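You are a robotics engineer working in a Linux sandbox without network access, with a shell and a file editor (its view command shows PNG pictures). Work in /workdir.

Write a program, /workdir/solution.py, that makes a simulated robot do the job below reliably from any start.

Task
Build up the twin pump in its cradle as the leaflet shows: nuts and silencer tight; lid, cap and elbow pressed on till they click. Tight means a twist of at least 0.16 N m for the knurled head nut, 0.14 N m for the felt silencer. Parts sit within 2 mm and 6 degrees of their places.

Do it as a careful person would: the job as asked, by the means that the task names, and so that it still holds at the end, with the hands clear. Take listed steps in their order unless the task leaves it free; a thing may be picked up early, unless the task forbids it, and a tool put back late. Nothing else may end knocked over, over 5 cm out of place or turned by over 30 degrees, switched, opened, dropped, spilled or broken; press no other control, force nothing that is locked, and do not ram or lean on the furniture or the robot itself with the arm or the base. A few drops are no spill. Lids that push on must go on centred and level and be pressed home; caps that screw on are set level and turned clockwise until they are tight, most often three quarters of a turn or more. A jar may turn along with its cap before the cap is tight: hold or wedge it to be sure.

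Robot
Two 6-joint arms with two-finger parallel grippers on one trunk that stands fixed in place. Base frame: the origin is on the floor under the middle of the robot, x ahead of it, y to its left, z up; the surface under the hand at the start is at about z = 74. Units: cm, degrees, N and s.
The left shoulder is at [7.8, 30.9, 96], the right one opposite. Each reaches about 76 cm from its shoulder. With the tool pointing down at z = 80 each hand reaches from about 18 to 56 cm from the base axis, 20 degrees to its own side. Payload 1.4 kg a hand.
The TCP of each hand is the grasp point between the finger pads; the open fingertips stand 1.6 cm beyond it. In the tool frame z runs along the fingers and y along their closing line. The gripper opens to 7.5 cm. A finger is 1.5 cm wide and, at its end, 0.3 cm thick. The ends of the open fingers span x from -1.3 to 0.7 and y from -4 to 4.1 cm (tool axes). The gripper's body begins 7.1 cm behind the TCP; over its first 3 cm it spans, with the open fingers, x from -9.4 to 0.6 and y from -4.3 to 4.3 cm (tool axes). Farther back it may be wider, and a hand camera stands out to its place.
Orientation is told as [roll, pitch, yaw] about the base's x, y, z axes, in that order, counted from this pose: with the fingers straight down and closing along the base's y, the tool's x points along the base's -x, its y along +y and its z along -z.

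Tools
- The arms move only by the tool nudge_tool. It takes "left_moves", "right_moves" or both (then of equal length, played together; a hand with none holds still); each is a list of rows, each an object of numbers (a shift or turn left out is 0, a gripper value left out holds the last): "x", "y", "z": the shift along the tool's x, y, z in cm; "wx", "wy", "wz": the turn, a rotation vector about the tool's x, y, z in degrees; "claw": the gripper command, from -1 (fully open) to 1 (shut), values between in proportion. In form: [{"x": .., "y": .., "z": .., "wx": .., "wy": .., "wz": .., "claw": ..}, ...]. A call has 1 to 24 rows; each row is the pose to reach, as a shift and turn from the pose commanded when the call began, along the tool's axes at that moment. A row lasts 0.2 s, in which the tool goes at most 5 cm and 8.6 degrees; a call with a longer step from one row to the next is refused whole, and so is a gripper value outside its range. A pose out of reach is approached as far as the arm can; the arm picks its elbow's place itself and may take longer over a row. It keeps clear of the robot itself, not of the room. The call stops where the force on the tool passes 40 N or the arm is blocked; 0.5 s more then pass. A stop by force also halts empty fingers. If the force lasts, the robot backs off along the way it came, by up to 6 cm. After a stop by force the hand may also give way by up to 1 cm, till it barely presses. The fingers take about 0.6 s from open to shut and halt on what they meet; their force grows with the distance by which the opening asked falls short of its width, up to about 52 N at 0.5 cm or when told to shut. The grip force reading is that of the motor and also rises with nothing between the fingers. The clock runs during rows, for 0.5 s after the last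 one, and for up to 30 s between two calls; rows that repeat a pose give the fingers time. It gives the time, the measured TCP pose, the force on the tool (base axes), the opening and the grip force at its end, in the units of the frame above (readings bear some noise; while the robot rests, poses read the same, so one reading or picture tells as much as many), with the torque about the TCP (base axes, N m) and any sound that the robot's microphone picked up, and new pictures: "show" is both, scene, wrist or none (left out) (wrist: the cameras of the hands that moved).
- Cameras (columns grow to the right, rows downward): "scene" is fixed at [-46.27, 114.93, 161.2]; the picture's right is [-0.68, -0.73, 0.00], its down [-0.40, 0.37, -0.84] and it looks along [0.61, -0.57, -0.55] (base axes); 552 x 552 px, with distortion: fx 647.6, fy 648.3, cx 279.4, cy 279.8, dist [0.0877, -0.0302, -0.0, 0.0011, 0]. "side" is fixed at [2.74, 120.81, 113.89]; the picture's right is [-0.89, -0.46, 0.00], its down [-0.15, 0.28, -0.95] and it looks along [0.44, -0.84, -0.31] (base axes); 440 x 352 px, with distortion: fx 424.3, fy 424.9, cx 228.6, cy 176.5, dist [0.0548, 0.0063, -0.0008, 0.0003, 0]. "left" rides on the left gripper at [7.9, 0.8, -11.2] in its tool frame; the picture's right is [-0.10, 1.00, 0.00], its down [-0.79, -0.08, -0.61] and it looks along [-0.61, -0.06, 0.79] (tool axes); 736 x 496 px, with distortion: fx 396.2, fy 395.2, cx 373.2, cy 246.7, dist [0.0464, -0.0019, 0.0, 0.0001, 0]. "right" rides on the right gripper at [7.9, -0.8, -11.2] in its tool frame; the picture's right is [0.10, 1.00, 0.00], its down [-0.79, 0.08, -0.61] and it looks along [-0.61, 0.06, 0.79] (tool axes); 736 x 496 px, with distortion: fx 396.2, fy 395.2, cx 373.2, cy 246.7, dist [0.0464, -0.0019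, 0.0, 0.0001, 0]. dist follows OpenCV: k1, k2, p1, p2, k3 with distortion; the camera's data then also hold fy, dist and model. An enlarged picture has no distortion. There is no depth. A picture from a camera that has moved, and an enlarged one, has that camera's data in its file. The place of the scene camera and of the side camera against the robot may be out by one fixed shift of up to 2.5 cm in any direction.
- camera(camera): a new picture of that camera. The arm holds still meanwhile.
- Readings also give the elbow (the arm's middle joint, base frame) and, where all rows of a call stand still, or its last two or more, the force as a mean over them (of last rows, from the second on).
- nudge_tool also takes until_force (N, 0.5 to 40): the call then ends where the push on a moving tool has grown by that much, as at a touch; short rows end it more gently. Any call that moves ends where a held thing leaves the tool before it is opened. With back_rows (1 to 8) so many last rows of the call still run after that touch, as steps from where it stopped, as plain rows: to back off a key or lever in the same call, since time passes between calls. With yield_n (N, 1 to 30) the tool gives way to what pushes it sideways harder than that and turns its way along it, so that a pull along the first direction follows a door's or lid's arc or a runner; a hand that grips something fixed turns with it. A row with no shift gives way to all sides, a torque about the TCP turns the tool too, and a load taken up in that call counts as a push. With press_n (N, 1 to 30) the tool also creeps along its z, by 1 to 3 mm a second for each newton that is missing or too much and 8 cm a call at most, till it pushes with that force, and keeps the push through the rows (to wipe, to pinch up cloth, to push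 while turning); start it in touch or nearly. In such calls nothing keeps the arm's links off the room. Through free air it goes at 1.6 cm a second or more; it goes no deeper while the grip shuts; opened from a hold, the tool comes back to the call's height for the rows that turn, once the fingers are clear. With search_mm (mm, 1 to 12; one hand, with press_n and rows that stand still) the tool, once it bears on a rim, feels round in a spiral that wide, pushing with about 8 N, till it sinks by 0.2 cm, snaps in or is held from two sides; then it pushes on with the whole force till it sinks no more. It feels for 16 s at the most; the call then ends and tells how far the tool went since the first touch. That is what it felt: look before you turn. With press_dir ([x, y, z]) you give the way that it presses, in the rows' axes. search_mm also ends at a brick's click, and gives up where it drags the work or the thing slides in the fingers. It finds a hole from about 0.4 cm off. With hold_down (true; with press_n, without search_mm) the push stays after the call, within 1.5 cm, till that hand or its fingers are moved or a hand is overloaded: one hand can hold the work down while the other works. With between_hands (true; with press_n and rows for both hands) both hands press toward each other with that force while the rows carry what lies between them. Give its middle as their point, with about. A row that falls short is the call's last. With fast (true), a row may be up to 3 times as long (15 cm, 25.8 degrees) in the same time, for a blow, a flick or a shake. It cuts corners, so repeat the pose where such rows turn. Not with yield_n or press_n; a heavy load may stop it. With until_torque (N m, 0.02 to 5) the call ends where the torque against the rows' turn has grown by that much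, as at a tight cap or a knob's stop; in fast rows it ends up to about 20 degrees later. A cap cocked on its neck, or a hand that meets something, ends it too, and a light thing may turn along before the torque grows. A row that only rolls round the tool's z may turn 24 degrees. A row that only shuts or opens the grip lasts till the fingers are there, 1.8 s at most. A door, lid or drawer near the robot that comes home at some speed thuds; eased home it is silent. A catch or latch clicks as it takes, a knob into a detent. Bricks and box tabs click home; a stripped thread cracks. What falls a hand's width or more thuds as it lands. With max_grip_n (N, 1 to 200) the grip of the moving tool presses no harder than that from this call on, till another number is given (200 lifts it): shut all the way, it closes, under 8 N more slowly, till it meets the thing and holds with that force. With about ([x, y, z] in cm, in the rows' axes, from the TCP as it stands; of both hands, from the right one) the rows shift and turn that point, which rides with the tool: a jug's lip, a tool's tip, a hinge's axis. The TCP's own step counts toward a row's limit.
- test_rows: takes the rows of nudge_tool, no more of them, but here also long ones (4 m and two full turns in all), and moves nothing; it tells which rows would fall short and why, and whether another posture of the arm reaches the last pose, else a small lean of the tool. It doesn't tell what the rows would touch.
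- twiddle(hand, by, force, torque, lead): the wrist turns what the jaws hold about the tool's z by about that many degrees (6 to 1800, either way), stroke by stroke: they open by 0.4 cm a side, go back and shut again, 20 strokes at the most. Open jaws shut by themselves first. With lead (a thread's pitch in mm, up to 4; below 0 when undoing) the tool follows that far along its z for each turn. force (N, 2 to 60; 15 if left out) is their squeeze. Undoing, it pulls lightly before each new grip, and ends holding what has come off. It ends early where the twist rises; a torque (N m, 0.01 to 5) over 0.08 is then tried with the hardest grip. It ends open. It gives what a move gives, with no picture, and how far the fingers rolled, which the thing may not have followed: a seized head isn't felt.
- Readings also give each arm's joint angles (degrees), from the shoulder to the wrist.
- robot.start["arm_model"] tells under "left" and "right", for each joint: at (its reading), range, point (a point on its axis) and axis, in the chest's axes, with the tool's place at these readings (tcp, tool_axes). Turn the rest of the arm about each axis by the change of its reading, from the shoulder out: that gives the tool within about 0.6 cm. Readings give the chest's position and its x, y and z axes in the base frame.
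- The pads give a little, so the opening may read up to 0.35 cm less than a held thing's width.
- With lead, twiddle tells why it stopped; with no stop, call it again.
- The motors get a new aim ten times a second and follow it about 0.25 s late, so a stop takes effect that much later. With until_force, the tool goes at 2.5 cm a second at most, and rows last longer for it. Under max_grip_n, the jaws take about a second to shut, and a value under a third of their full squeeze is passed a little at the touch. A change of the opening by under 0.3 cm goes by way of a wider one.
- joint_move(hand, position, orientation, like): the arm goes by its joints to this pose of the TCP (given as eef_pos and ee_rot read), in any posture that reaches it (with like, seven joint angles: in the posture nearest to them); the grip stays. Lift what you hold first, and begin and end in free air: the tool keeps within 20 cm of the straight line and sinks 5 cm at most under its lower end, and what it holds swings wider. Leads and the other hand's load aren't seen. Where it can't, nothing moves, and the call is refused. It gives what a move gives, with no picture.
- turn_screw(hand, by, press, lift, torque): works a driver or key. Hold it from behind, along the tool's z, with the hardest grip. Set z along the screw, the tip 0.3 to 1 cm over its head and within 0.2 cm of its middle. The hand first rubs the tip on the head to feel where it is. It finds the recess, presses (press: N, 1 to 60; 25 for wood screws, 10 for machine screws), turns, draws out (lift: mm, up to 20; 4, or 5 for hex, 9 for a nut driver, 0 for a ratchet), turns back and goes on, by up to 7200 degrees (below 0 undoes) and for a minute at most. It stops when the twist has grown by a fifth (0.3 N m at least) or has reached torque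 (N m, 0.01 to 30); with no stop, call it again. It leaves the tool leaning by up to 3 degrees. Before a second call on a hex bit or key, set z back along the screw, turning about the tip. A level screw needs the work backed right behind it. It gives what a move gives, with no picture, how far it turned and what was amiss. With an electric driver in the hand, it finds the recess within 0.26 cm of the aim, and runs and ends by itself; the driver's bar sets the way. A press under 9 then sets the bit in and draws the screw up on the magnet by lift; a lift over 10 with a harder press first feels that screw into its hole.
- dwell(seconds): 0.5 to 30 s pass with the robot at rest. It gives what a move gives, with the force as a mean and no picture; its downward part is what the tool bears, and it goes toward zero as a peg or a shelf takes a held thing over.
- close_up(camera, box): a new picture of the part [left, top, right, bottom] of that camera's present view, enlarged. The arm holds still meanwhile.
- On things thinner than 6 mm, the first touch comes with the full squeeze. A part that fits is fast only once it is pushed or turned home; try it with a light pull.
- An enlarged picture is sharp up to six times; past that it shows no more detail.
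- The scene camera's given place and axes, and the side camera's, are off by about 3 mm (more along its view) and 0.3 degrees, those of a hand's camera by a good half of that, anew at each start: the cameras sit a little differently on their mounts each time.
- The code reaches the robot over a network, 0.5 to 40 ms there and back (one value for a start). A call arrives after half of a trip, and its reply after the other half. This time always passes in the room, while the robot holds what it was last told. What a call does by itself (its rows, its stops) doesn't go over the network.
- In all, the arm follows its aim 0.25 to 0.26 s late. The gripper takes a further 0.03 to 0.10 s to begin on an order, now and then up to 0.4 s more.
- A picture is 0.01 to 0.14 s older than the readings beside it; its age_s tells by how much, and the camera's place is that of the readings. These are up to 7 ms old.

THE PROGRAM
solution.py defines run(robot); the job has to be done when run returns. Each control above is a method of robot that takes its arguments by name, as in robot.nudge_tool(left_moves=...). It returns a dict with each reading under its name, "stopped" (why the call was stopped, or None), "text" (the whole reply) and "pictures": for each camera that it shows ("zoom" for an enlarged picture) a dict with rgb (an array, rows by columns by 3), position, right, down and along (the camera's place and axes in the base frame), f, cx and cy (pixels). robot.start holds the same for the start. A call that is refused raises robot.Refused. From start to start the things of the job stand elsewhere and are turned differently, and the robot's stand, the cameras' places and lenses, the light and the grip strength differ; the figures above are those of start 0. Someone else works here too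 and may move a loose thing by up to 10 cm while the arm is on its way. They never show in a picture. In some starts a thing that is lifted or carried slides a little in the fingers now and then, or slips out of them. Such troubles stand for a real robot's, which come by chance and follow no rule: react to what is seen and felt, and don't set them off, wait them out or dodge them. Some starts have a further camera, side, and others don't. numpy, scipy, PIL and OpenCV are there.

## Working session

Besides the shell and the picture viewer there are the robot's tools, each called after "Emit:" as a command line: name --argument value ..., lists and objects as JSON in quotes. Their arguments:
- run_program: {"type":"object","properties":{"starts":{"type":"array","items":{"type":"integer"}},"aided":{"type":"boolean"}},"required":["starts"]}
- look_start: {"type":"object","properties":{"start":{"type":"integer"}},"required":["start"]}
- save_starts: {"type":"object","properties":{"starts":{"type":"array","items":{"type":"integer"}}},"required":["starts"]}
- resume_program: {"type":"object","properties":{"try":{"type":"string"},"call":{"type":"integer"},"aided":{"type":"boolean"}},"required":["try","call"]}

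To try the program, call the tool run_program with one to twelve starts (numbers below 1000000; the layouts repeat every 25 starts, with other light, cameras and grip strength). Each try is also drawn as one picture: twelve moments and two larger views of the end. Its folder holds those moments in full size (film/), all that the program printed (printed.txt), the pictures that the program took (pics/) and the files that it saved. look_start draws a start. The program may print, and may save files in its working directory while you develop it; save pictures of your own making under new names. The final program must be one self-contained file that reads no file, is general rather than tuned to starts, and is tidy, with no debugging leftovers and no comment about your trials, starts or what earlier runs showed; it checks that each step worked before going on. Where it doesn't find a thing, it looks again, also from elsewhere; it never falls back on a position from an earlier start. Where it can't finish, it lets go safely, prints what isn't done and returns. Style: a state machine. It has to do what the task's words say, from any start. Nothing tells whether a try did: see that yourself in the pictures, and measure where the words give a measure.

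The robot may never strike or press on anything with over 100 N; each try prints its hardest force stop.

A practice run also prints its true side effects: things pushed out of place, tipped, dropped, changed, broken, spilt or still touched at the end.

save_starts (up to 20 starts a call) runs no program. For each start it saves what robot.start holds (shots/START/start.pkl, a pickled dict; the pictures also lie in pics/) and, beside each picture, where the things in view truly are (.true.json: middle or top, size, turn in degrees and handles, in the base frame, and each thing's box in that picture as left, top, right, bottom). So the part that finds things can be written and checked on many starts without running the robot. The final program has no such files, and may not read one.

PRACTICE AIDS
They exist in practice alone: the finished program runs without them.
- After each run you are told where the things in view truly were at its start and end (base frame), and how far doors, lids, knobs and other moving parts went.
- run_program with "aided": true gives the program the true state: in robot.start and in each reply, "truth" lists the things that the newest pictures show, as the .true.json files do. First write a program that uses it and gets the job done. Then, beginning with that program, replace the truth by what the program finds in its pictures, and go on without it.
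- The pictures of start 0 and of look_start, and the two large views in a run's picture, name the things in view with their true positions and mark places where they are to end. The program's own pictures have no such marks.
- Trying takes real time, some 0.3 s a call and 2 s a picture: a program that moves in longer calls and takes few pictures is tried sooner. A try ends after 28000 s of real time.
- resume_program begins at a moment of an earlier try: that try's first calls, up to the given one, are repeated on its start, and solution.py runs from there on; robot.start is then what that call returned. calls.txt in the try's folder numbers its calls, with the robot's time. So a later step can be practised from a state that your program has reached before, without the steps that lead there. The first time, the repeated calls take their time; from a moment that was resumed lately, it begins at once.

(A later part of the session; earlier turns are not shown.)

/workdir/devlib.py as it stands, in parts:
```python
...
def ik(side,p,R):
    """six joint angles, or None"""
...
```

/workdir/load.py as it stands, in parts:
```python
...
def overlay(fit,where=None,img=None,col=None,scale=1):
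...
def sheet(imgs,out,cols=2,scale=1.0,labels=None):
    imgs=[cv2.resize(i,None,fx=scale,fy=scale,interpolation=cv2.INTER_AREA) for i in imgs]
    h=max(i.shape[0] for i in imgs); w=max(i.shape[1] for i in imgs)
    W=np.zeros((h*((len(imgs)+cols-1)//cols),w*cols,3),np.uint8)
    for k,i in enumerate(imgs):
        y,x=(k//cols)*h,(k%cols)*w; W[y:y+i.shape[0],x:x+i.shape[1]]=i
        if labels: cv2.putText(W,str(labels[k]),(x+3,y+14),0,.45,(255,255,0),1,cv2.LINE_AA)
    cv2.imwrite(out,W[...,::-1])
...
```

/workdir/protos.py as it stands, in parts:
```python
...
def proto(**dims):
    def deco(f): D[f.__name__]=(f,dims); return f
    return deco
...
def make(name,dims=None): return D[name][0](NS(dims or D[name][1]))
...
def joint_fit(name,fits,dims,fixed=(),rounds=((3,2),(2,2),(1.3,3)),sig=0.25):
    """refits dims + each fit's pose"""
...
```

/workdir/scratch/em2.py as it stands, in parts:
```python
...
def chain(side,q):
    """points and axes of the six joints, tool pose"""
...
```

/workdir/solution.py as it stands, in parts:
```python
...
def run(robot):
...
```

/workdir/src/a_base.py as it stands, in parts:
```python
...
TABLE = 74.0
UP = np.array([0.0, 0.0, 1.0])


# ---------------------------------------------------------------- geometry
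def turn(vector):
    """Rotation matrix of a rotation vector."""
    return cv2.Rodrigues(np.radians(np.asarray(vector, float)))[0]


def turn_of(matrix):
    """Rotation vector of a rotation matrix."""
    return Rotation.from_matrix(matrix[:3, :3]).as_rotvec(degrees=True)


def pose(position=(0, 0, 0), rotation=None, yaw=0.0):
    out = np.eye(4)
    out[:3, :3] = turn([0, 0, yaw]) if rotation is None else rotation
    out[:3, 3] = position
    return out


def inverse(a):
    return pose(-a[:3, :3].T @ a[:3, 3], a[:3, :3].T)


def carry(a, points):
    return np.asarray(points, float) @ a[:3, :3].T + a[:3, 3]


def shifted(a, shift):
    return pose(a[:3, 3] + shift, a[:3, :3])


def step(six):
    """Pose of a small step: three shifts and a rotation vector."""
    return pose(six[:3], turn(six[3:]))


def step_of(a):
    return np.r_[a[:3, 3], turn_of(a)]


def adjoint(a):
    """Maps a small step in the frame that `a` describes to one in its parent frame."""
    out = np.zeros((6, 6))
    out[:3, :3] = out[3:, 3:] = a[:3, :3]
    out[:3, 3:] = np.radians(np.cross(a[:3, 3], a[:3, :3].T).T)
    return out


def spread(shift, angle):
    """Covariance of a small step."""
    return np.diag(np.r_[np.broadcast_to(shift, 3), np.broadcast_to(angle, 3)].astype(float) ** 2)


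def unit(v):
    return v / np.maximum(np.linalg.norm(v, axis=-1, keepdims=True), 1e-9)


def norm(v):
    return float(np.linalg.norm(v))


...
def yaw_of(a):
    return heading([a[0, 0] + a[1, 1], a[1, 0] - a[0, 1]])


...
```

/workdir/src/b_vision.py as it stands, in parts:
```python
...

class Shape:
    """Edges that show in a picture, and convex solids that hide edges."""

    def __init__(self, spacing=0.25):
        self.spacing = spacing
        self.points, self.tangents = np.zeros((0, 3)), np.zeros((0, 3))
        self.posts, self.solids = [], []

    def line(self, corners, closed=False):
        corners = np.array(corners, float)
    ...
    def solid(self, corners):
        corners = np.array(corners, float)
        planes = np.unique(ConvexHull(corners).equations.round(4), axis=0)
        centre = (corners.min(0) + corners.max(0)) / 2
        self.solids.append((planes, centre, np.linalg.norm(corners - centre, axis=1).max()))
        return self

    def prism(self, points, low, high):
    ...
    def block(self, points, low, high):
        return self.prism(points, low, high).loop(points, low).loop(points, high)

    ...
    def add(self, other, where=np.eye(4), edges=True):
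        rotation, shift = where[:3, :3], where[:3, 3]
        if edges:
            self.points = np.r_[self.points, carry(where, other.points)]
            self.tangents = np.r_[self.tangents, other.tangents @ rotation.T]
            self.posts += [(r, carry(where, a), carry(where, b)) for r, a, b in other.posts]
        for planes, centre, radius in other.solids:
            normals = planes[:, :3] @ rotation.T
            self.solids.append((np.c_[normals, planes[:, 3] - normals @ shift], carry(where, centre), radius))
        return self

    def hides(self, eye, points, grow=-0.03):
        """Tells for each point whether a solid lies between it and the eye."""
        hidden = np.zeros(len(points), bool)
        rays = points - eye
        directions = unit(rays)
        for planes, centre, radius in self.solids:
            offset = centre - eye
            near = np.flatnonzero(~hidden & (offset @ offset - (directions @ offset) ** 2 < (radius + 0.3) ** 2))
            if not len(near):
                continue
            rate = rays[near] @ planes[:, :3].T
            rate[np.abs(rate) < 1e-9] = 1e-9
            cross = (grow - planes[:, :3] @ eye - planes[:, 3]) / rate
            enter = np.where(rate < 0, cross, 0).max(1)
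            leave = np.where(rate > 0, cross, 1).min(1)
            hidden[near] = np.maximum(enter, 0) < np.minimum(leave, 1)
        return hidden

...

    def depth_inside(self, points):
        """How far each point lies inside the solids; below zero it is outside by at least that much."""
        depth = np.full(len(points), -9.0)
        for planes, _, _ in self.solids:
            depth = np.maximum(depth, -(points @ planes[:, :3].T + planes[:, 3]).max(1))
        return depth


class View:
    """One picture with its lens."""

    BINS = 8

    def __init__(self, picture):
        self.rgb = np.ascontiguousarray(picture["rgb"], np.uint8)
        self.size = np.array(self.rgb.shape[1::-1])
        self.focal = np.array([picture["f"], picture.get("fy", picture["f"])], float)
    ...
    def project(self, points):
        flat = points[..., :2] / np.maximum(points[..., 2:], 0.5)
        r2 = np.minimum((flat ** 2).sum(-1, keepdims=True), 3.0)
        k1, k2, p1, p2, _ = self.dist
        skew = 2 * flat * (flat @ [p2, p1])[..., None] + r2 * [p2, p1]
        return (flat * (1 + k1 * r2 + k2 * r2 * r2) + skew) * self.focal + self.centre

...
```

View /tmp/m1.png

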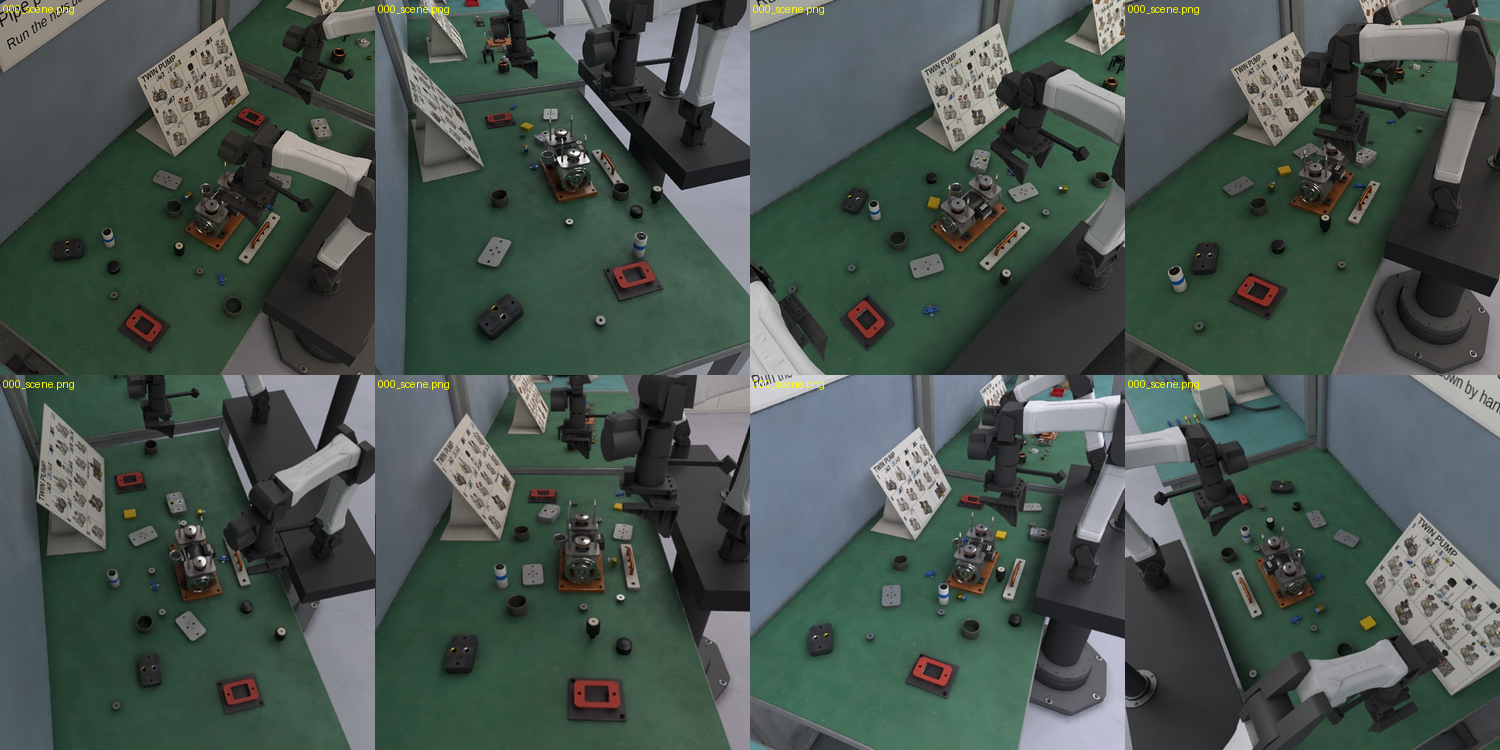

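```bash
cd /workdir && cat > scratch/room.py <<'EOF'
from protos import *
def truth(s):
    th={}
    for f in glob.glob('shots/%d/pics/*.true.json'%s):
        for t in json.load(open(f))['things']: th[(t['name'],tuple(t['centre']))]=t
    return list(th.values())
def centre(s):
    p=[t for t in truth(s) if 'pipe' in t['name']][0]['centre']; return np.array([p[0]+14,p[1],74.])
if __name__=='__main__':
  imgs=[]
  for s in (3,6,9,13,19,8):
    d=pickle.load(open('shots/%d/start.pkl'%s,'rb')); v=View(d['pictures']['scene']); C=centre(s)
    f=Fit(v,make('pump'),inverse(v.stated)@pose(C),spread(1.5,.3)).run(4,2500)
    W=f.pose@inverse(pose(C)); img=cv2.resize(v.rgb,None,fx=1,fy=1)
    def ln(P,c=(0,255,255),off=0):
        q=v.project(carry(W,np.array(P,float)+off))
        for a,b in zip(q,np.roll(q,1,0)): cv2.line(img,tuple(a.astype(int)),tuple(b.astype(int)),c,1,cv2.LINE_AA)
    ln([(26,-9,0),(22,-51,0),(35.5,-51.5,27),(40,-11,27)],off=C)
    ln([(13,40,89),(13,-40,89),(-10,-40,89),(-10,40,89)],(255,0,255)); ln([(13,40,89),(13,-40,89),(13,-40,84),(13,40,84)],(255,0,255))
    ln([(-26,70,0),(-26,-65,0),(48,-65,0),(48,70,0)],(255,255,0),C)
    imgs.append(img); print(s,f.score)
  sheet(imgs,'/tmp/h.png',3,.9)
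EOF
./py scratch/room.py
```

```text
3 0.6581991227659445
6 0.7743603142977403
9 0.7016828364106803
13 0.7948530481292146
19 0.7918835281056213
8 0.8179760056774082
```

View /tmp/h.png

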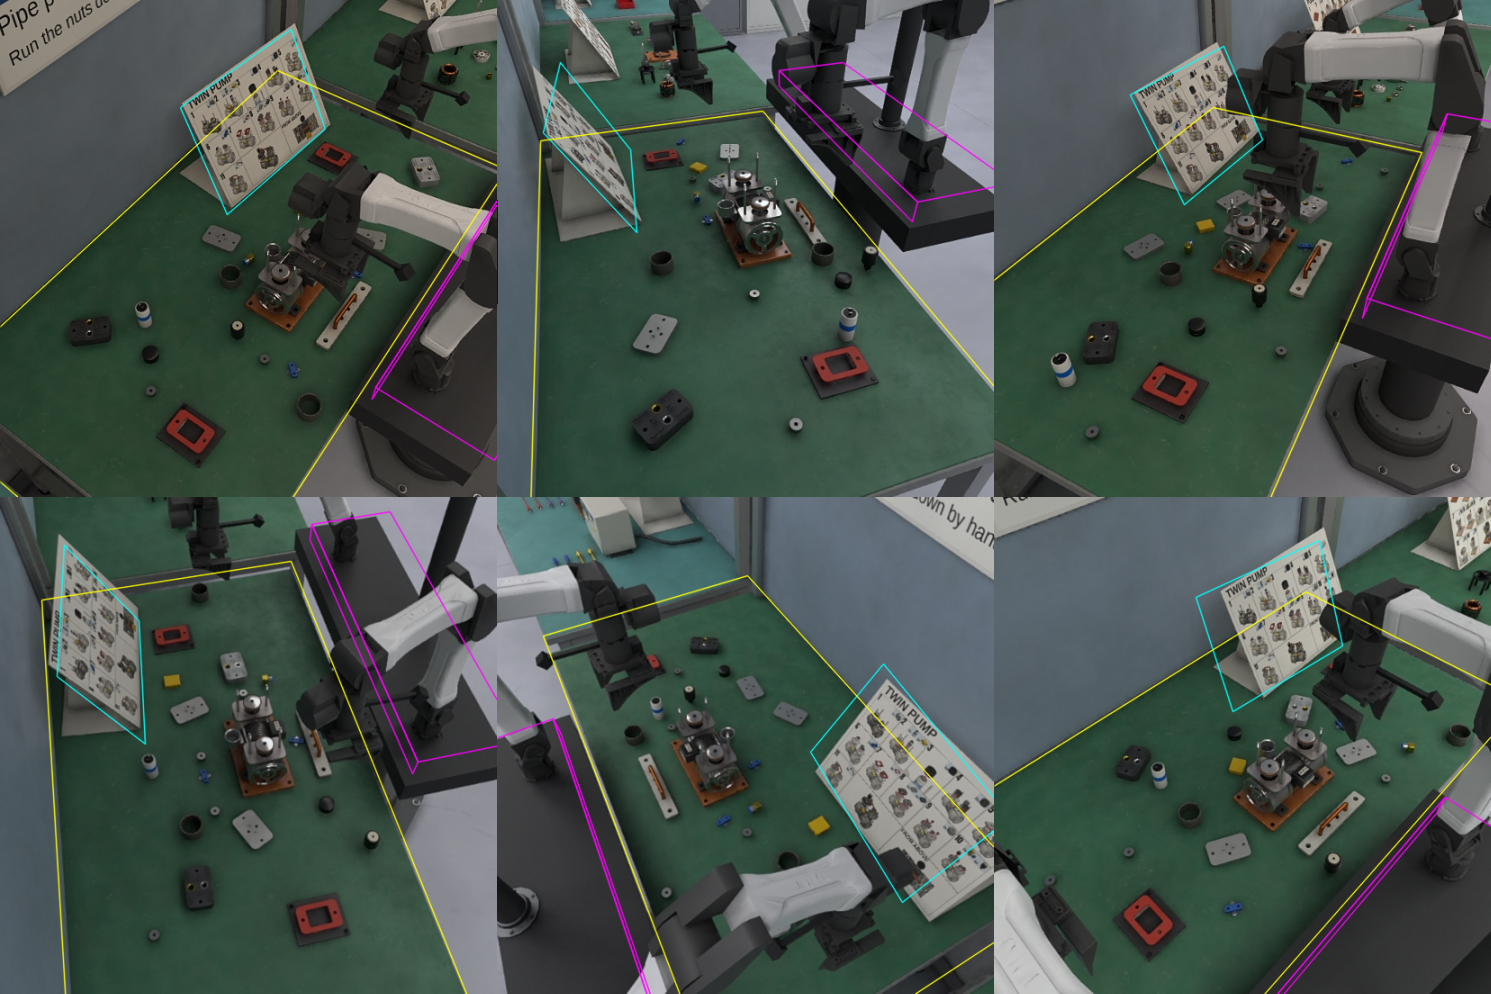

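```bash
cd /workdir && cat > scratch/room2.py <<'EOF'
import sys; sys.path.insert(0,'scratch')
from room import *
@proto(w=21,x0=0,z0=.3,x1=13,z1=26.7)
def leaflet(d):
    s=Shape(.8); s.line([(d.x0,-d.w,d.z0),(d.x0,d.w,d.z0)]).line([(d.x0,d.w,d.z0),(d.x1,d.w,d.z1)]).line([(d.x1,d.w,d.z1),(d.x1,-d.w,d.z1)]).line([(d.x1,-d.w,d.z1),(d.x0,-d.w,d.z0)]); return s
@proto(xf=14,xb=-14,y=42,zt=86,zb=80)
def slab(d):
    s=Shape(1.); o=np.array([(d.xf,d.y),(d.xb,d.y),(d.xb,-d.y),(d.xf,-d.y)]); s.block(o,d.zb,d.zt); return s
LF=[];SF=[];Ws=[]
for s in range(25):
    d=pickle.load(open('shots/%d/start.pkl'%s,'rb')); C=centre(s)
    for cam in ('scene',):
        v=View(d['pictures'][cam])
        # camera shift from the true boxes
        tr=json.load(open('shots/%d/pics/000_%s.true.json'%(s,cam)))['things']
        P=np.array([t['centre'] for t in tr]); U=np.array([[(t['box'][0]+t['box'][2])/2,(t['box'][1]+t['box'][3])/2] for t in tr])
        from scipy.optimize import least_squares
        r=least_squares(lambda x: np.r_[(v.project(carry(inverse(shifted(v.stated,x[:3])@step(np.r_[0,0,0,x[3:]])),P))-U).ravel(),x[:3]/2,x[3:]/.3],np.zeros(6),loss='cauchy').x
        W=inverse(shifted(v.stated,r[:3])@step(np.r_[0,0,0,r[3:]]))
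        f=Fit(v,make('leaflet'),W@pose(C+[26,-31,0],yaw=-3),spread([3,3,.2],[.2,.2,5])).run(6,4000); LF.append(f); Ws.append((W,C))
        g=Fit(v,make('slab'),W,spread(.2,.15)); SF.append(g)
joint_fit('leaflet',LF,D['leaflet'][1],fixed=('x0',),rounds=((5,3),(3,2),(1.5,3)),sig=2)
joint_fit('slab',SF,D['slab'][1],rounds=((12,4),(6,3),(3,2),(1.5,3)),sig=4)
for f,(W,C) in zip(LF,Ws):
    p=inverse(W)@f.pose; print('%.2f'%f.score,p[:3,3]-C,'%.1f'%yaw_of(p),end=' | ')
sheet([overlay(g,img=overlay(f)) for f,g in zip(LF,SF)][:12],'/tmp/h.png',4,.68)
EOF
./py scratch/room2.py
```

```text
Traceback (most recent call last):
  File "/workdir/scratch/room2.py", line 16, in <module>
    P=np.array([t['centre'] for t in tr]); U=np.array([[(t['box'][0]+t['box'][2])/2,(t['box'][1]+t['box'][3])/2] for t in tr])
                                                         ~^^^^^^^
KeyError: 'box'
```

View /tmp/h.png

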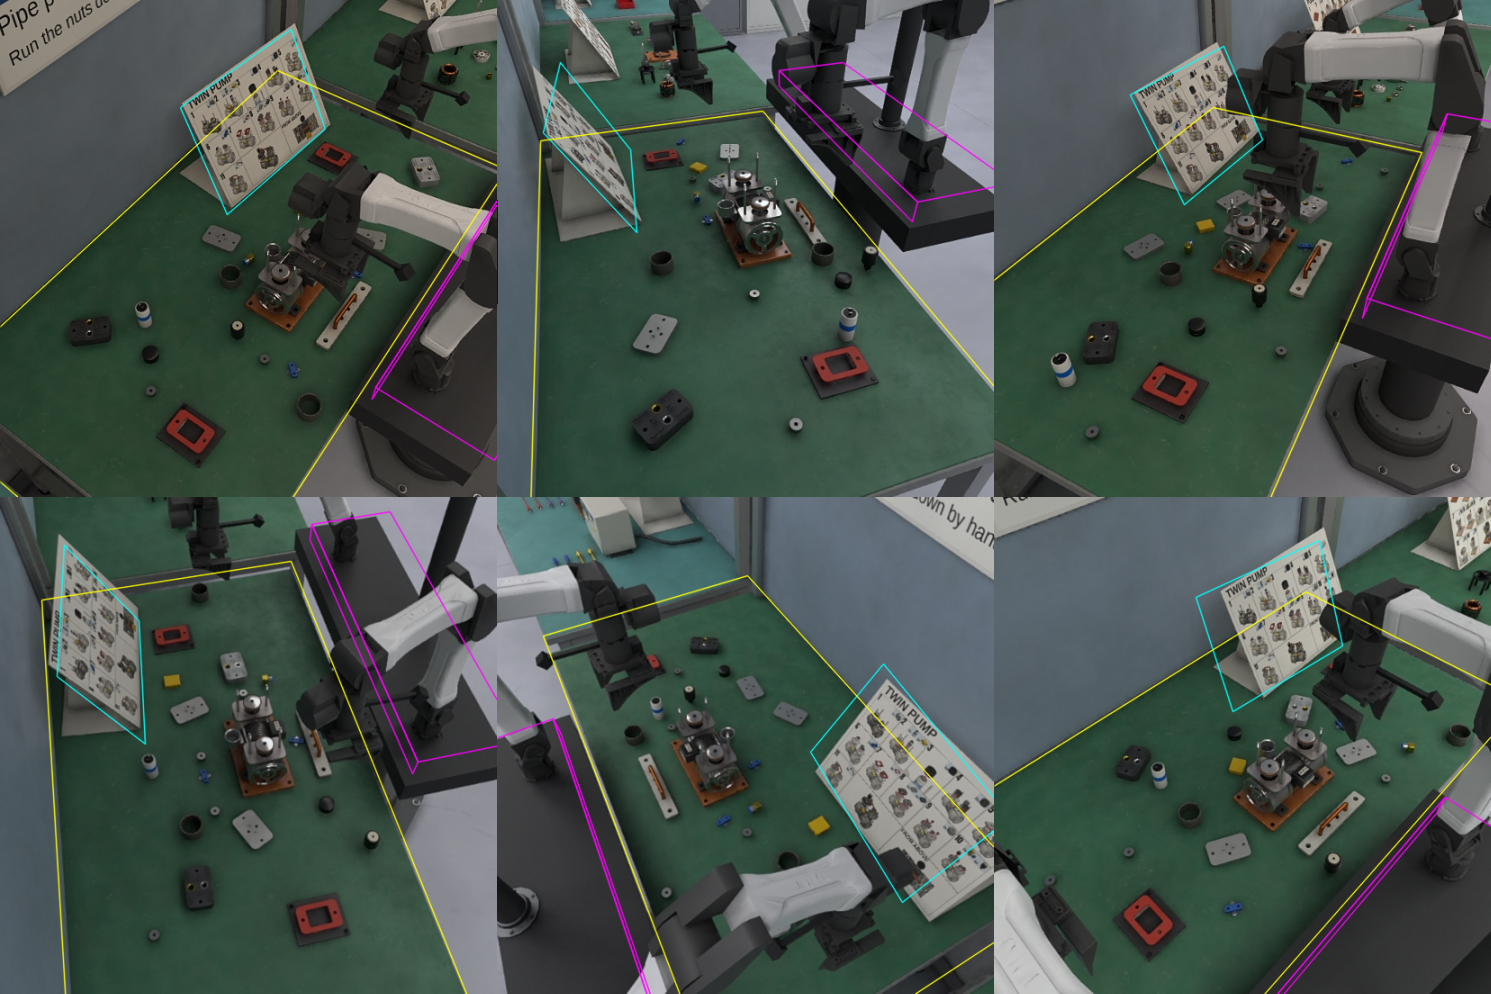

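```bash
cd /workdir && sed -i "s/\['things'\]$/['things']; tr=[t for t in tr if 'box' in t]/" scratch/room2.py && ./py scratch/room2.py
```

```text
leaflet w=20.955?, z0=1.001?, x1=14.895?, z1=27.006?
slab xf=16.342?, xb=-7.857?, y=43.256?, zt=85.877?, zb=79.595?
0.50 [ 23.36 -32.44   0.  ] 5.4 | 0.87 [ 24.98 -38.09   0.06] 7.7 | 0.83 [ 20.49 -35.61  -0.24] -1.0 | 0.99 [ 23.9  -32.05   0.07] -6.4 | 1.00 [ 25.92 -27.24  -0.13] -4.7 | 1.00 [ 22.91 -34.92  -0.03] -6.8 | 0.97 [ 25.96 -32.2    0.05] 4.6 | 0.98 [ 25.09 -34.38   0.06] 3.6 | 0.88 [ 24.4  -38.9   -0.02] 2.6 | 0.88 [ 25.9  -34.38   0.06] -1.2 | 0.97 [ 23.99 -32.77   0.08] 1.2 | 0.97 [ 24.36 -32.49  -0.09] -4.9 | 0.85 [ 25.28 -32.45   0.18] -6.3 | 0.98 [ 24.33 -34.4    0.14] -6.9 | 0.79 [ 22.53 -39.41  -0.09] -0.2 | 0.99 [ 25.81 -32.98  -0.07] 0.7 | 1.00 [ 25.08 -23.19   0.12] 5.4 | 1.00 [ 25.67 -31.42  -0.2 ] 0.6 | 0.99 [ 25.7  -28.09  -0.09] 1.2 | 0.97 [ 23.57 -35.94   0.25] 0.9 | 0.99 [ 26.15 -24.37  -0.01] 4.0 | 0.99 [ 26.64 -35.69   0.05] -3.7 | 0.83 [ 22.78 -37.8   -0.06] -4.4 | 0.87 [ 21.75 -29.29  -0.27] 0.6 | 0.98 [ 25.48 -37.21   0.07] -3.7 | 
```

```bash
cd /workdir
python3 - <<'EOF'
s=open('/workdir/src/b_vision.py').read()
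s=s.replace('''        planes = np.unique(ConvexHull(corners).equations.round(4), axis=0)
        centre = (corners.min(0) + corners.max(0)) / 2
        self.solids.append((planes, centre, np.linalg.norm(corners - centre, axis=1).max()))
        return self
''','''        self.solids.append(Solid(np.unique(ConvexHull(corners).equations.round(4), axis=0), corners))
        return self
''')
s=s.replace('''        for planes, centre, radius in other.solids:
            normals = planes[:, :3] @ rotation.T
            self.solids.append((np.c_[normals, planes[:, 3] - normals @ shift], carry(where, centre), radius))
''','''        for solid in other.solids:
            normals = solid.planes[:, :3] @ rotation.T
            self.solids.append(Solid(np.c_[normals, solid.planes[:, 3] - normals @ shift], carry(where, solid.corners)))
''')
s=s.replace('''        for planes, centre, radius in self.solids:
            offset = centre - eye
            near = np.flatnonzero(~hidden & (offset @ offset - (directions @ offset) ** 2 < (radius + 0.3) ** 2))
            if not len(near):
                continue
''','''        for solid in self.solids:
            planes, offset = solid.planes, solid.centre - eye
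            near = np.flatnonzero(~hidden & (offset @ offset - (directions @ offset) ** 2 < (solid.radius + 0.3) ** 2))
            if not len(near):
                continue
''')
s=s[:s.index('    def depth_inside')]+'''    def gaps(self, centres, radii, enough):
        """How far each ball is from the solids, at least; gaps wider than `enough` are not told apart."""
        flat = centres.reshape(-1, 3)
        radii = np.broadcast_to(radii, centres.shape[:-1]).ravel()
        gaps = np.full(len(flat), float(enough))
        low, high = flat.T - radii - enough, flat.T + radii + enough
        lowest, highest = low.min(1), high.max(1)
        for solid in self.solids:
            if (lowest > solid.high).any() or (highest < solid.low).any():
                continue
            near = np.flatnonzero((low[2] < solid.high[2]) & (low[1] < solid.high[1]) & (high[1] > solid.low[1]))
            near = near[(low[0, near] < solid.high[0]) & (high[0, near] > solid.low[0])]
            outside = (flat[near] @ solid.planes[:, :3].T + solid.planes[:, 3]).max(1)
            beyond = np.maximum(np.maximum(solid.low - flat[near], flat[near] - solid.high), 0)
            outside = np.where(outside > 0, np.maximum(outside, np.linalg.norm(beyond, axis=1)), outside)
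            gaps[near] = np.minimum(gaps[near], outside - radii[near])
        return gaps.reshape(centres.shape[:-1])


'''+s[s.index('class View:'):]
s=s.replace('''class Shape:
''','''class Solid:
    """A convex body."""

    def __init__(self, planes, corners):
        self.planes, self.corners = planes, corners
        self.low, self.high = corners.min(0), corners.max(0)
        self.centre = (self.low + self.high) / 2
        self.radius = np.linalg.norm(corners - self.centre, axis=1).max()


class Shape:
''',1)
open('/workdir/src/b_vision.py','w').write(s)
EOF
cat > src/d_arm.py <<'EOF'

# ---------------------------------------------------------------- the arms

class Chain:
    """The links of one arm. All methods take any number of postures at once."""

    UPPER, FORE, BEND, WRIST, HAND, ASIDE = 26.4, 25.23, 13.77, 7.39, 16.64, 4.39
    LOW = np.array([-148.0, -88.0, BEND + 4, -88.0, 2.0, -118.0])
    HIGH = np.array([173.0, 118.0, 175.0, 88.0, 178.0, 118.0])

    def __init__(self, side):
        self.sign = 1.0 if side == "right" else -1.0
        self.foot = np.array([6.0, -30.0 * self.sign, 96.0])

    def forward(self, joints):
        """The places and the axes of the joints, and the tool's pose."""
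        swing, lift, elbow, nod, sway, roll = np.radians(np.moveaxis(np.asarray(joints, float), -1, 0))[..., None]
        out = np.cos(swing) * [1, 0, 0] + np.sin(swing) * [0, self.sign, 0]
        across = np.cross(UP, out)

        def lean(angle):
            return np.sin(angle) * out + np.cos(angle) * UP
        pitch = lift + elbow + nod
        shoulder = self.foot + 2 * out
        middle = shoulder + self.UPPER * lean(lift)
        wrist = middle + self.FORE * lean(lift + elbow - np.radians(self.BEND))
        knuckle = wrist + self.WRIST * lean(pitch)
        z = lean(pitch) * np.sin(sway) + across * self.sign * np.cos(sway)
        flat = lean(pitch + np.pi / 2)
        x = flat * np.cos(roll) + np.cross(z, flat) * self.sign * np.sin(roll)
        tool = np.zeros(z.shape[:-1] + (4, 4))
        tool[..., :3, :] = np.stack([x, np.cross(z, x), z, knuckle + self.HAND * z + self.ASIDE * x], -1)
        tool[..., 3, 3] = 1
        places = np.stack([shoulder - 2 * out, shoulder, middle, wrist, knuckle, knuckle], -2)
        axes = np.stack([self.sign * np.cross(out, across), across, across, across, self.sign * flat, self.sign * z], -2)
        return places, axes, tool

    def tool(self, joints):
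        return self.forward(joints)[2]

    def solve(self, tool):
        """The joint angles for a pose of the tool; out of reach, the elbow is straight."""
        x, z = tool[..., :3, 0], tool[..., :3, 2]
        knuckle = tool[..., :3, 3] - self.HAND * z - self.ASIDE * x - self.foot
        out = unit(knuckle * [1, 1, 0])
        pitch = np.arctan2((z * out).sum(-1), z[..., 2]) % (2 * np.pi)
        sway = np.arcsin(np.clip((z * np.cross(UP, out)).sum(-1), -1, 1))
        far = (knuckle * out).sum(-1) - 2 - self.WRIST * np.sin(pitch)
        high = knuckle[..., 2] - self.WRIST * np.cos(pitch)
        fold = (far ** 2 + high ** 2 - self.UPPER ** 2 - self.FORE ** 2) / (2 * self.UPPER * self.FORE)
        fold = np.arccos(np.clip(fold, -1, 1))
        lift = np.arctan2(far, high) - np.arctan2(self.FORE * np.sin(fold), self.UPPER + self.FORE * np.cos(fold))
        elbow = fold + np.radians(self.BEND)
        flat = out * np.cos(pitch)[..., None] - UP * np.sin(pitch)[..., None]
        roll = np.arctan2((x * np.cross(z, flat)).sum(-1), (x * flat).sum(-1))
        return np.degrees(np.stack([self.sign * np.arctan2(out[..., 1], out[..., 0]), lift, elbow, pitch - lift - elbow,
                                    np.pi / 2 - self.sign * sway, self.sign * roll], -1))

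    def slack(self, joints):
        """Degrees left to the nearest joint limit."""
        return np.minimum(joints - self.LOW, self.HIGH - joints).min(-1)

    def rates(self, joints, point):
        """How a point that rides with the tool shifts and turns for each joint's degree, in base axes."""
        places, axes, _ = self.forward(joints)
        return np.r_[np.radians(np.cross(axes, point - places)).T, axes.T]

    def torques(self, joints):
        """The torque of the arm's weight on each joint, in N m."""
        places, axes, tool = self.forward(joints)
        hand = tool[..., :3, :] @ [-2, 0, -12, 1]
        masses = ((places[..., 1:3, :].mean(-2), 1.0, 2), (places[..., 2:4, :].mean(-2), 1.0, 3),
                  (places[..., 4, :], 0.6, 4), (hand, 0.7, 6))
        return sum((np.cross(where[..., None, :] - places, -0.098 * mass * UP) * axes).sum(-1) * (np.arange(6) < count)
                   for where, mass, count in masses)


class Gauge:
    """Kalman filter of how the true arms differ from their readings, and of where the pump stands.

    Per arm it holds the joints' zero errors and their give under load, a step of the arm's foot,
    a step of the tool, and a further step of the tool that holds only near the present posture.
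    """

    ZERO, GIVE, FOOT, TOOL, LOCAL = (slice(6 * k, 6 * k + 6) for k in range(5))
    PUMP = slice(60, 66)
    LOCAL_DOUBT = np.array([0.06, 0.06, 0.06, 0.2, 0.2, 0.2])

    def __init__(self):
        doubt = np.r_[[2.6] * 6, 0.01, 0.12, 0.25, 0.5, 0.5, 0.4, 0.15, 0.15, 0.15, 0.3, 0.6, 0.2,
                      0.08, 0.08, 0.12, 0.25, 0.25, 0.25, self.LOCAL_DOUBT]
        state = np.zeros(30)
        state[self.GIVE] = 0.0, 0.03, 0.1, 0.6, 1.0, 0.4
        self.state = np.r_[state, state, np.zeros(6)]
        self.doubt = np.diag(np.r_[doubt, doubt, np.full(6, 1e-3)] ** 2)
        self.pump_origin = None

    @property
    def pump(self):
        return self.pump_origin @ step(self.state[self.PUMP])

    def place_pump(self, where):
        self.pump_origin = where
        self.state[self.PUMP] = 0
        self.doubt[self.PUMP, :] = self.doubt[:, self.PUMP] = 0
        self.doubt[self.PUMP, self.PUMP] = spread([2, 2, 0.15], [0.1, 0.1, 4])

    def learn(self, rows, total, offset, left):
        """Takes in a result `offset` with covariance `left`, where `total` was its covariance beforehand."""
        gain = self.doubt @ rows.T @ np.linalg.inv(total)
        self.state += gain @ offset
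        self.doubt -= gain @ (total - left) @ gain.T
        self.doubt = (self.doubt + self.doubt.T) / 2

    def fade(self, first, keep):
        """Lets the local step of the arm whose states begin at `first` fade after a move."""
        local = np.arange(first + self.LOCAL.start, first + self.LOCAL.stop)
        self.state[local] *= keep
        self.doubt[local, :] *= keep
        self.doubt[:, local] *= keep
        self.doubt[local, local] += (1 - keep ** 2) * self.LOCAL_DOUBT ** 2


class Arm:
    """One arm: its readings, its true pose, and moves that allow for the friction in its joints."""

    OPEN = 7.5
    FRICTION = np.array([0.3, 0.8, 0.6, 0.55, 0.55, 0.55])
    PLAY = np.array([0.15, 0.03, 0.0, 0.0, 0.08, 0.03])
    SUBSETS = np.array(list(itertools.product((0.0, 1.0), repeat=6)))

    def __init__(self, robot, side, gauge):
        self.robot, self.side, self.gauge = robot, side, gauge
        self.chain = Chain(side)
        self.first = 0 if side == "left" else 30
        self.mount = camera_mount(side)
        self.lags = np.array([-self.FRICTION, self.FRICTION])
        self.joints = None
        self.take(robot.start)
        self.aim = self.joints.copy()
        self.held = None
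        # The joints' errors are known to all but cancel at the fingertips.
        posture = np.array([0.0, 26.0, 94.0, 60.0, 90.0, 0.0])
        rows = self.sensitivity(posture)[:3]
        miss = step_of(inverse(self.true(posture)) @ shifted(self.chain.tool(posture), -0.4 * UP))[:3]
        total, noise = rows @ gauge.doubt @ rows.T, 0.3 ** 2 * np.eye(3)
        share = total @ np.linalg.inv(total + noise)
        gauge.learn(rows, total, share @ miss, share @ noise)

    # -- readings and true poses

    def take(self, reply):
        turned = Rotation.from_euler("xyz", reply[self.side + "_ee_rot"], degrees=True).as_matrix()
        joints = self.chain.solve(pose(reply[self.side + "_eef_pos"], turned @ DOWNWARD))
        if self.joints is not None:
            self.gauge.fade(self.first, 0.95 * np.exp(-norm(joints - self.joints) / 25))
        self.joints = joints
        self.width = float(reply[self.side + "_width"])
        self.force = np.array(reply[self.side + "_wrist_force"], float)
        self.reply = reply

    def errors(self, part):
        return self.gauge.state[self.first:self.first + 30][part]

    def foot_step(self):
        foot = pose(self.chain.foot)
        return foot @ step(self.errors(Gauge.FOOT)) @ inverse(foot)

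    def bend(self, joints):
        return self.errors(Gauge.ZERO) + self.errors(Gauge.GIVE) * self.chain.torques(joints)

    def true(self, joints):
        """The tool's true pose at these readings."""
        return self.foot_step() @ self.chain.tool(joints + self.bend(joints)) @ step(
            self.errors(Gauge.TOOL) + self.errors(Gauge.LOCAL))

    def joints_for(self, tool):
        """The readings at which the tool truly has this pose."""
        links = self.chain.solve(inverse(self.foot_step()) @ tool @ inverse(
            step(self.errors(Gauge.TOOL) + self.errors(Gauge.LOCAL))))
        return links - self.bend(links - self.errors(Gauge.ZERO))

    def slack(self, joints):
        return np.minimum(self.chain.slack(joints), (joints + self.bend(joints))[..., 2] - Chain.LOW[2])

    @property
    def links(self):
        """The readings less the play in the gears."""
        return self.joints - self.PLAY * np.clip((self.aim - self.joints) / 0.3, -1, 1)

    @property
    def tool(self):
        return self.true(self.links)

    @property
    def camera(self):
        return self.tool @ self.mount

    def sensitivity(self, joints):
        """How the tool's true pose, as a step in its own frame, changes with the gauge's states."""
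        tool = self.true(joints)
        rates = np.kron(np.eye(2), tool[:3, :3].T) @ self.chain.rates(joints + self.bend(joints), tool[:3, 3])
        rows = np.zeros((6, len(self.gauge.state)))
        rows[:, self.first:self.first + 30] = np.c_[
            rates, rates * self.chain.torques(joints), adjoint(inverse(tool) @ pose(self.chain.foot)), np.eye(6), np.eye(6)]
        return rows

    # -- moves

    def claw(self, width):
        return float(np.clip(1 - 2 * width / self.OPEN, -1, 1))

    def send(self, aims, width=None, **options):
        """Plays these joint aims as rows of one call."""
        back = inverse(self.chain.tool(self.aim))
        rows = [dict(zip(("x", "y", "z", "wx", "wy", "wz"), map(float, step_of(back @ tool))))
                for tool in self.chain.tool(np.array(aims))]
        if width is not None:
            rows = [dict(row, claw=self.claw(width)) for row in rows]
        self.take(self.robot.nudge_tool(**{self.side + "_moves": rows}, **options))
        self.aim = np.array(aims[-1])
        if self.reply["stopped"] or np.abs(self.aim - self.joints).max() > 6:
            self.aim = self.joints.copy()
        return self.reply

    def leads(self, change):
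        """How far the aims must run ahead for the joints to make this change against their friction."""
        leads = np.where(change > 0, self.lags[1], self.lags[0])
        return np.where(np.abs(change) > 0.08, leads, self.aim - self.joints)

    def learn_lags(self, change):
        lag = self.aim - self.joints
        for k in np.flatnonzero(np.abs(change) > 0.4):
            row = int(change[k] > 0)
            self.lags[row, k] += 0.3 * np.clip(lag[k] - self.lags[row, k], -0.5, 0.5)

    def follow(self, path, pace=4.0, width=None, **options):
        """Moves through these readings, gently at both ends, at `pace` cm a row at most. False if stopped."""
        path = np.r_[[self.joints], path]
        tools = self.chain.tool(path)
        shifts = np.linalg.norm(np.diff(tools[:, :3, 3], axis=0), axis=1)
        turns = Rotation.from_matrix(tools[:-1, :3, :3].transpose(0, 2, 1) @ tools[1:, :3, :3]).magnitude()
        run = np.r_[0, np.cumsum(np.maximum(shifts / pace, np.degrees(turns) / min(1.7 * pace + 1, 6.5)) + 1e-6)]
        count = int(np.ceil(run[-1] + 1.0))
        speeds = np.minimum(np.minimum(np.arange(count), np.arange(count)[::-1]) + 0.5, 1.0)
        marks = np.r_[0, np.cumsum(speeds)] * run[-1] / speeds.sum()
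        stations = np.stack([np.interp(marks, run, column) for column in path.T], 1)
        aims, turning, leads = [], stations[0].copy(), self.aim - self.joints
        change = np.zeros(6)
        for station in stations[1:]:
            moved = np.abs(station - turning) > 0.08
            change = np.where(moved, np.where((station - turning) * change > 0, change, 0) + station - turning, change)
            turning = np.where(moved, station, turning)
            leads = leads + np.clip(np.where(change == 0, leads, self.leads(np.sign(change))) - leads, -1.0, 1.0)
            aims.append(station + leads)
        aims[-1] = stations[-1] + np.where(change == 0, leads, self.leads(np.sign(change)))
        aims = self.short_rows(aims)
        for first in range(0, len(aims), 24):
            if self.send(aims[first:first + 24], width, **options)["stopped"]:
                return False
        return True

    def short_rows(self, aims):
        """Splits rows that would be refused as too long."""
        rows, last = [], self.aim
        for aim in aims:
            move = step_of(inverse(self.chain.tool(last)) @ self.chain.tool(aim))
            count = int(max(norm(move[:3]) / 4.7, norm(move[3:]) / 8.2)) + 1
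            rows += [last + (aim - last) * k / count for k in range(1, count + 1)]
            last = aim
        return rows

    def line(self, start, goal):
        """The readings along a straight move of the tool."""
        shift, turned = goal[:3, 3] - start[:3, 3], turn_of(goal[:3, :3] @ start[:3, :3].T)
        count = int(max(norm(shift) / 0.6, norm(turned) / 3)) + 1
        return self.joints_for(np.array([pose(start[:3, 3] + shift * k / count, turn(turned * k / count) @ start[:3, :3])
                                         for k in range(1, count + 1)]))

    def glide(self, goal, pace=1.5, **options):
        """Moves the tool straight to a true pose."""
        return self.follow(self.line(self.tool, goal), pace, **options)

    def miss(self, goal, point):
        """What is left to go, in base axes, at a point of the tool."""
        tool = self.tool
        return np.r_[carry(goal, point) - carry(tool, point), turn_of(goal[:3, :3] @ tool[:3, :3].T)]

    def best_change(self, miss, point, scales):
        """The change of the joints that best removes the miss, sparing joints whose jerks would do more harm."""
        rates = self.chain.rates(self.joints, carry(self.chain.tool(self.joints), point)) / scales[:, None]
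        used = rates * self.SUBSETS[:, None, :]
        changes = np.linalg.solve(used.transpose(0, 2, 1) @ used + 0.02 * np.eye(6),
                                  (used.transpose(0, 2, 1) @ (miss / scales))[..., None])[..., 0]
        costs = ((changes @ rates.T - miss / scales) ** 2).sum(1) + self.SUBSETS @ (0.1 ** 2 * (rates ** 2).sum(0))
        return changes[np.argmin(costs[1:]) + 1]

    def creep(self, goal, point, scales, rows=1, free=True):
        """One small move toward a true pose."""
        change = self.best_change(self.miss(goal, point), point, scales)
        before, way = self.joints, np.sign(change)
        aim = self.joints + change + self.leads(way) + self.PLAY * way - (self.joints - self.links)
        aim = np.where(way * (aim - self.aim) < np.abs(change) * 0.6, self.aim + 0.6 * change, aim)
        aim = np.where(way == 0, self.aim, aim)
        start = aim - change
        self.send(self.short_rows([start + change * k / rows for k in range(1, rows + 1)]))
        if free:
            self.learn_lags(self.joints - before)

    def settle(self, goal, point=(0, 0, 0), across=0.06, along=0.12, angle=1.0, tries=8):
        """Brings a point of the tool to its place in free air, within these bounds. True if it got there."""
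        scales = np.array([across, across, along, angle, angle, angle])
        for attempt in range(tries + 1):
            miss = self.miss(goal, point) / scales
            if max(norm(miss[:2]), abs(miss[2]), norm(miss[3:])) < 1 + 0.08 * attempt:
                return True
            if attempt < tries:
                self.creep(goal, point, scales)
        return False

    def grip(self, width, rows=1, **options):
        return self.send([self.aim] * rows, width, **options)

    # -- pictures

    def picture(self):
        return View(self.robot.camera(camera=self.side)["pictures"][self.side])

    def close_up(self, lens, points, least=150):
        """An enlarged picture of these points of the camera's frame."""
        pixels = lens.project(points).clip(0, lens.size - 1)
        size = np.minimum(max((np.ptp(pixels, axis=0) / lens.size).max() * 1.1, least / lens.size[0]), 1) * lens.size
        corner = np.clip((pixels.min(0) + pixels.max(0) - size) / 2, 0, lens.size - size)
        box = [int(value) for value in np.r_[corner, corner + size]]
        return View(self.robot.close_up(camera=self.side, box=box)["pictures"]["zoom"])

EOF
cat >> src/a_base.py <<'EOF'
EOF
python3 - <<'EOF'
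s=open('/workdir/src/a_base.py').read()
s=s.replace("UP = np.array([0.0, 0.0, 1.0])\n","UP = np.array([0.0, 0.0, 1.0])\nDOWNWARD = np.diag([-1.0, 1.0, -1.0])\n")
s=s.rstrip('\n')+'''


def leaning(yaw, tilt):
    """Rotation of a tool that points down, turned by `yaw`, with its tips swung forward by `tilt`."""
    return turn([0, 0, yaw]) @ turn([0, -tilt, 0]) @ DOWNWARD

'''
open('/workdir/src/a_base.py','w').write(s)
EOF
cat > src/c_parts.py <<'EOF'

# ---------------------------------------------------------------- the hand, the pump and its parts

def camera_mount(side):
    """The hand camera's pose in the tool frame, as built."""
    mirror = 1 if side == "left" else -1
    axes = [[-0.0985 * mirror, 0.9951, 0], [-0.7874, -0.078 * mirror, -0.6116], [-0.6085, -0.0608 * mirror, 0.7912]]
    return pose([7.9, 0.8 * mirror, -11.25], Rotation.from_matrix(np.transpose(axes)).as_matrix())

EOF
cat > scratch/t1.py <<'EOF'
from load import *
import devlib as dl
for side in ('left','right'):
    c=Chain(side); q=np.array([[20,30,80,40,70,50.],[-30,10,100,60,110,-80]]); T=c.tool(q); print(c.solve(T),dl.ik(side,T[0,:3,3],T[0,:3,:3]))
    J=c.rates(q[0],T[0,:3,3]); 
    for k in range(6):
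        d=np.zeros(6); d[k]=1e-3; T2=c.tool(q[0]+d); print(np.abs(np.r_[T2[:3,3]-T[0,:3,3],turn_of(T2[:3,:3]@T[0,:3,:3].T)]/1e-3-J[:,k]).max().round(3),end=' ')
    print(c.torques(q))
EOF
./py scratch/t1.py
```

```text
[[ 20.  30.  80.  40.  70.  50.]
 [-30.  10. 100.  60. 110. -80.]] [20. 30. 80. 40. 70. 50.]
0.0 0.0 0.0 0.0 0.0 0.0 [[ 0.    8.55  4.93  0.51  0.2  -0.09]
 [ 0.    5.86  4.6   0.18 -0.26  0.04]]
[[ 20.  30.  80.  40.  70.  50.]
 [-30.  10. 100.  60. 110. -80.]] [20. 30. 80. 40. 70. 50.]
0.0 0.0 0.0 0.0 0.0 0.0 [[ 0.    8.55  4.93  0.51  0.2  -0.09]
 [ 0.    5.86  4.6   0.18 -0.26  0.04]]
```

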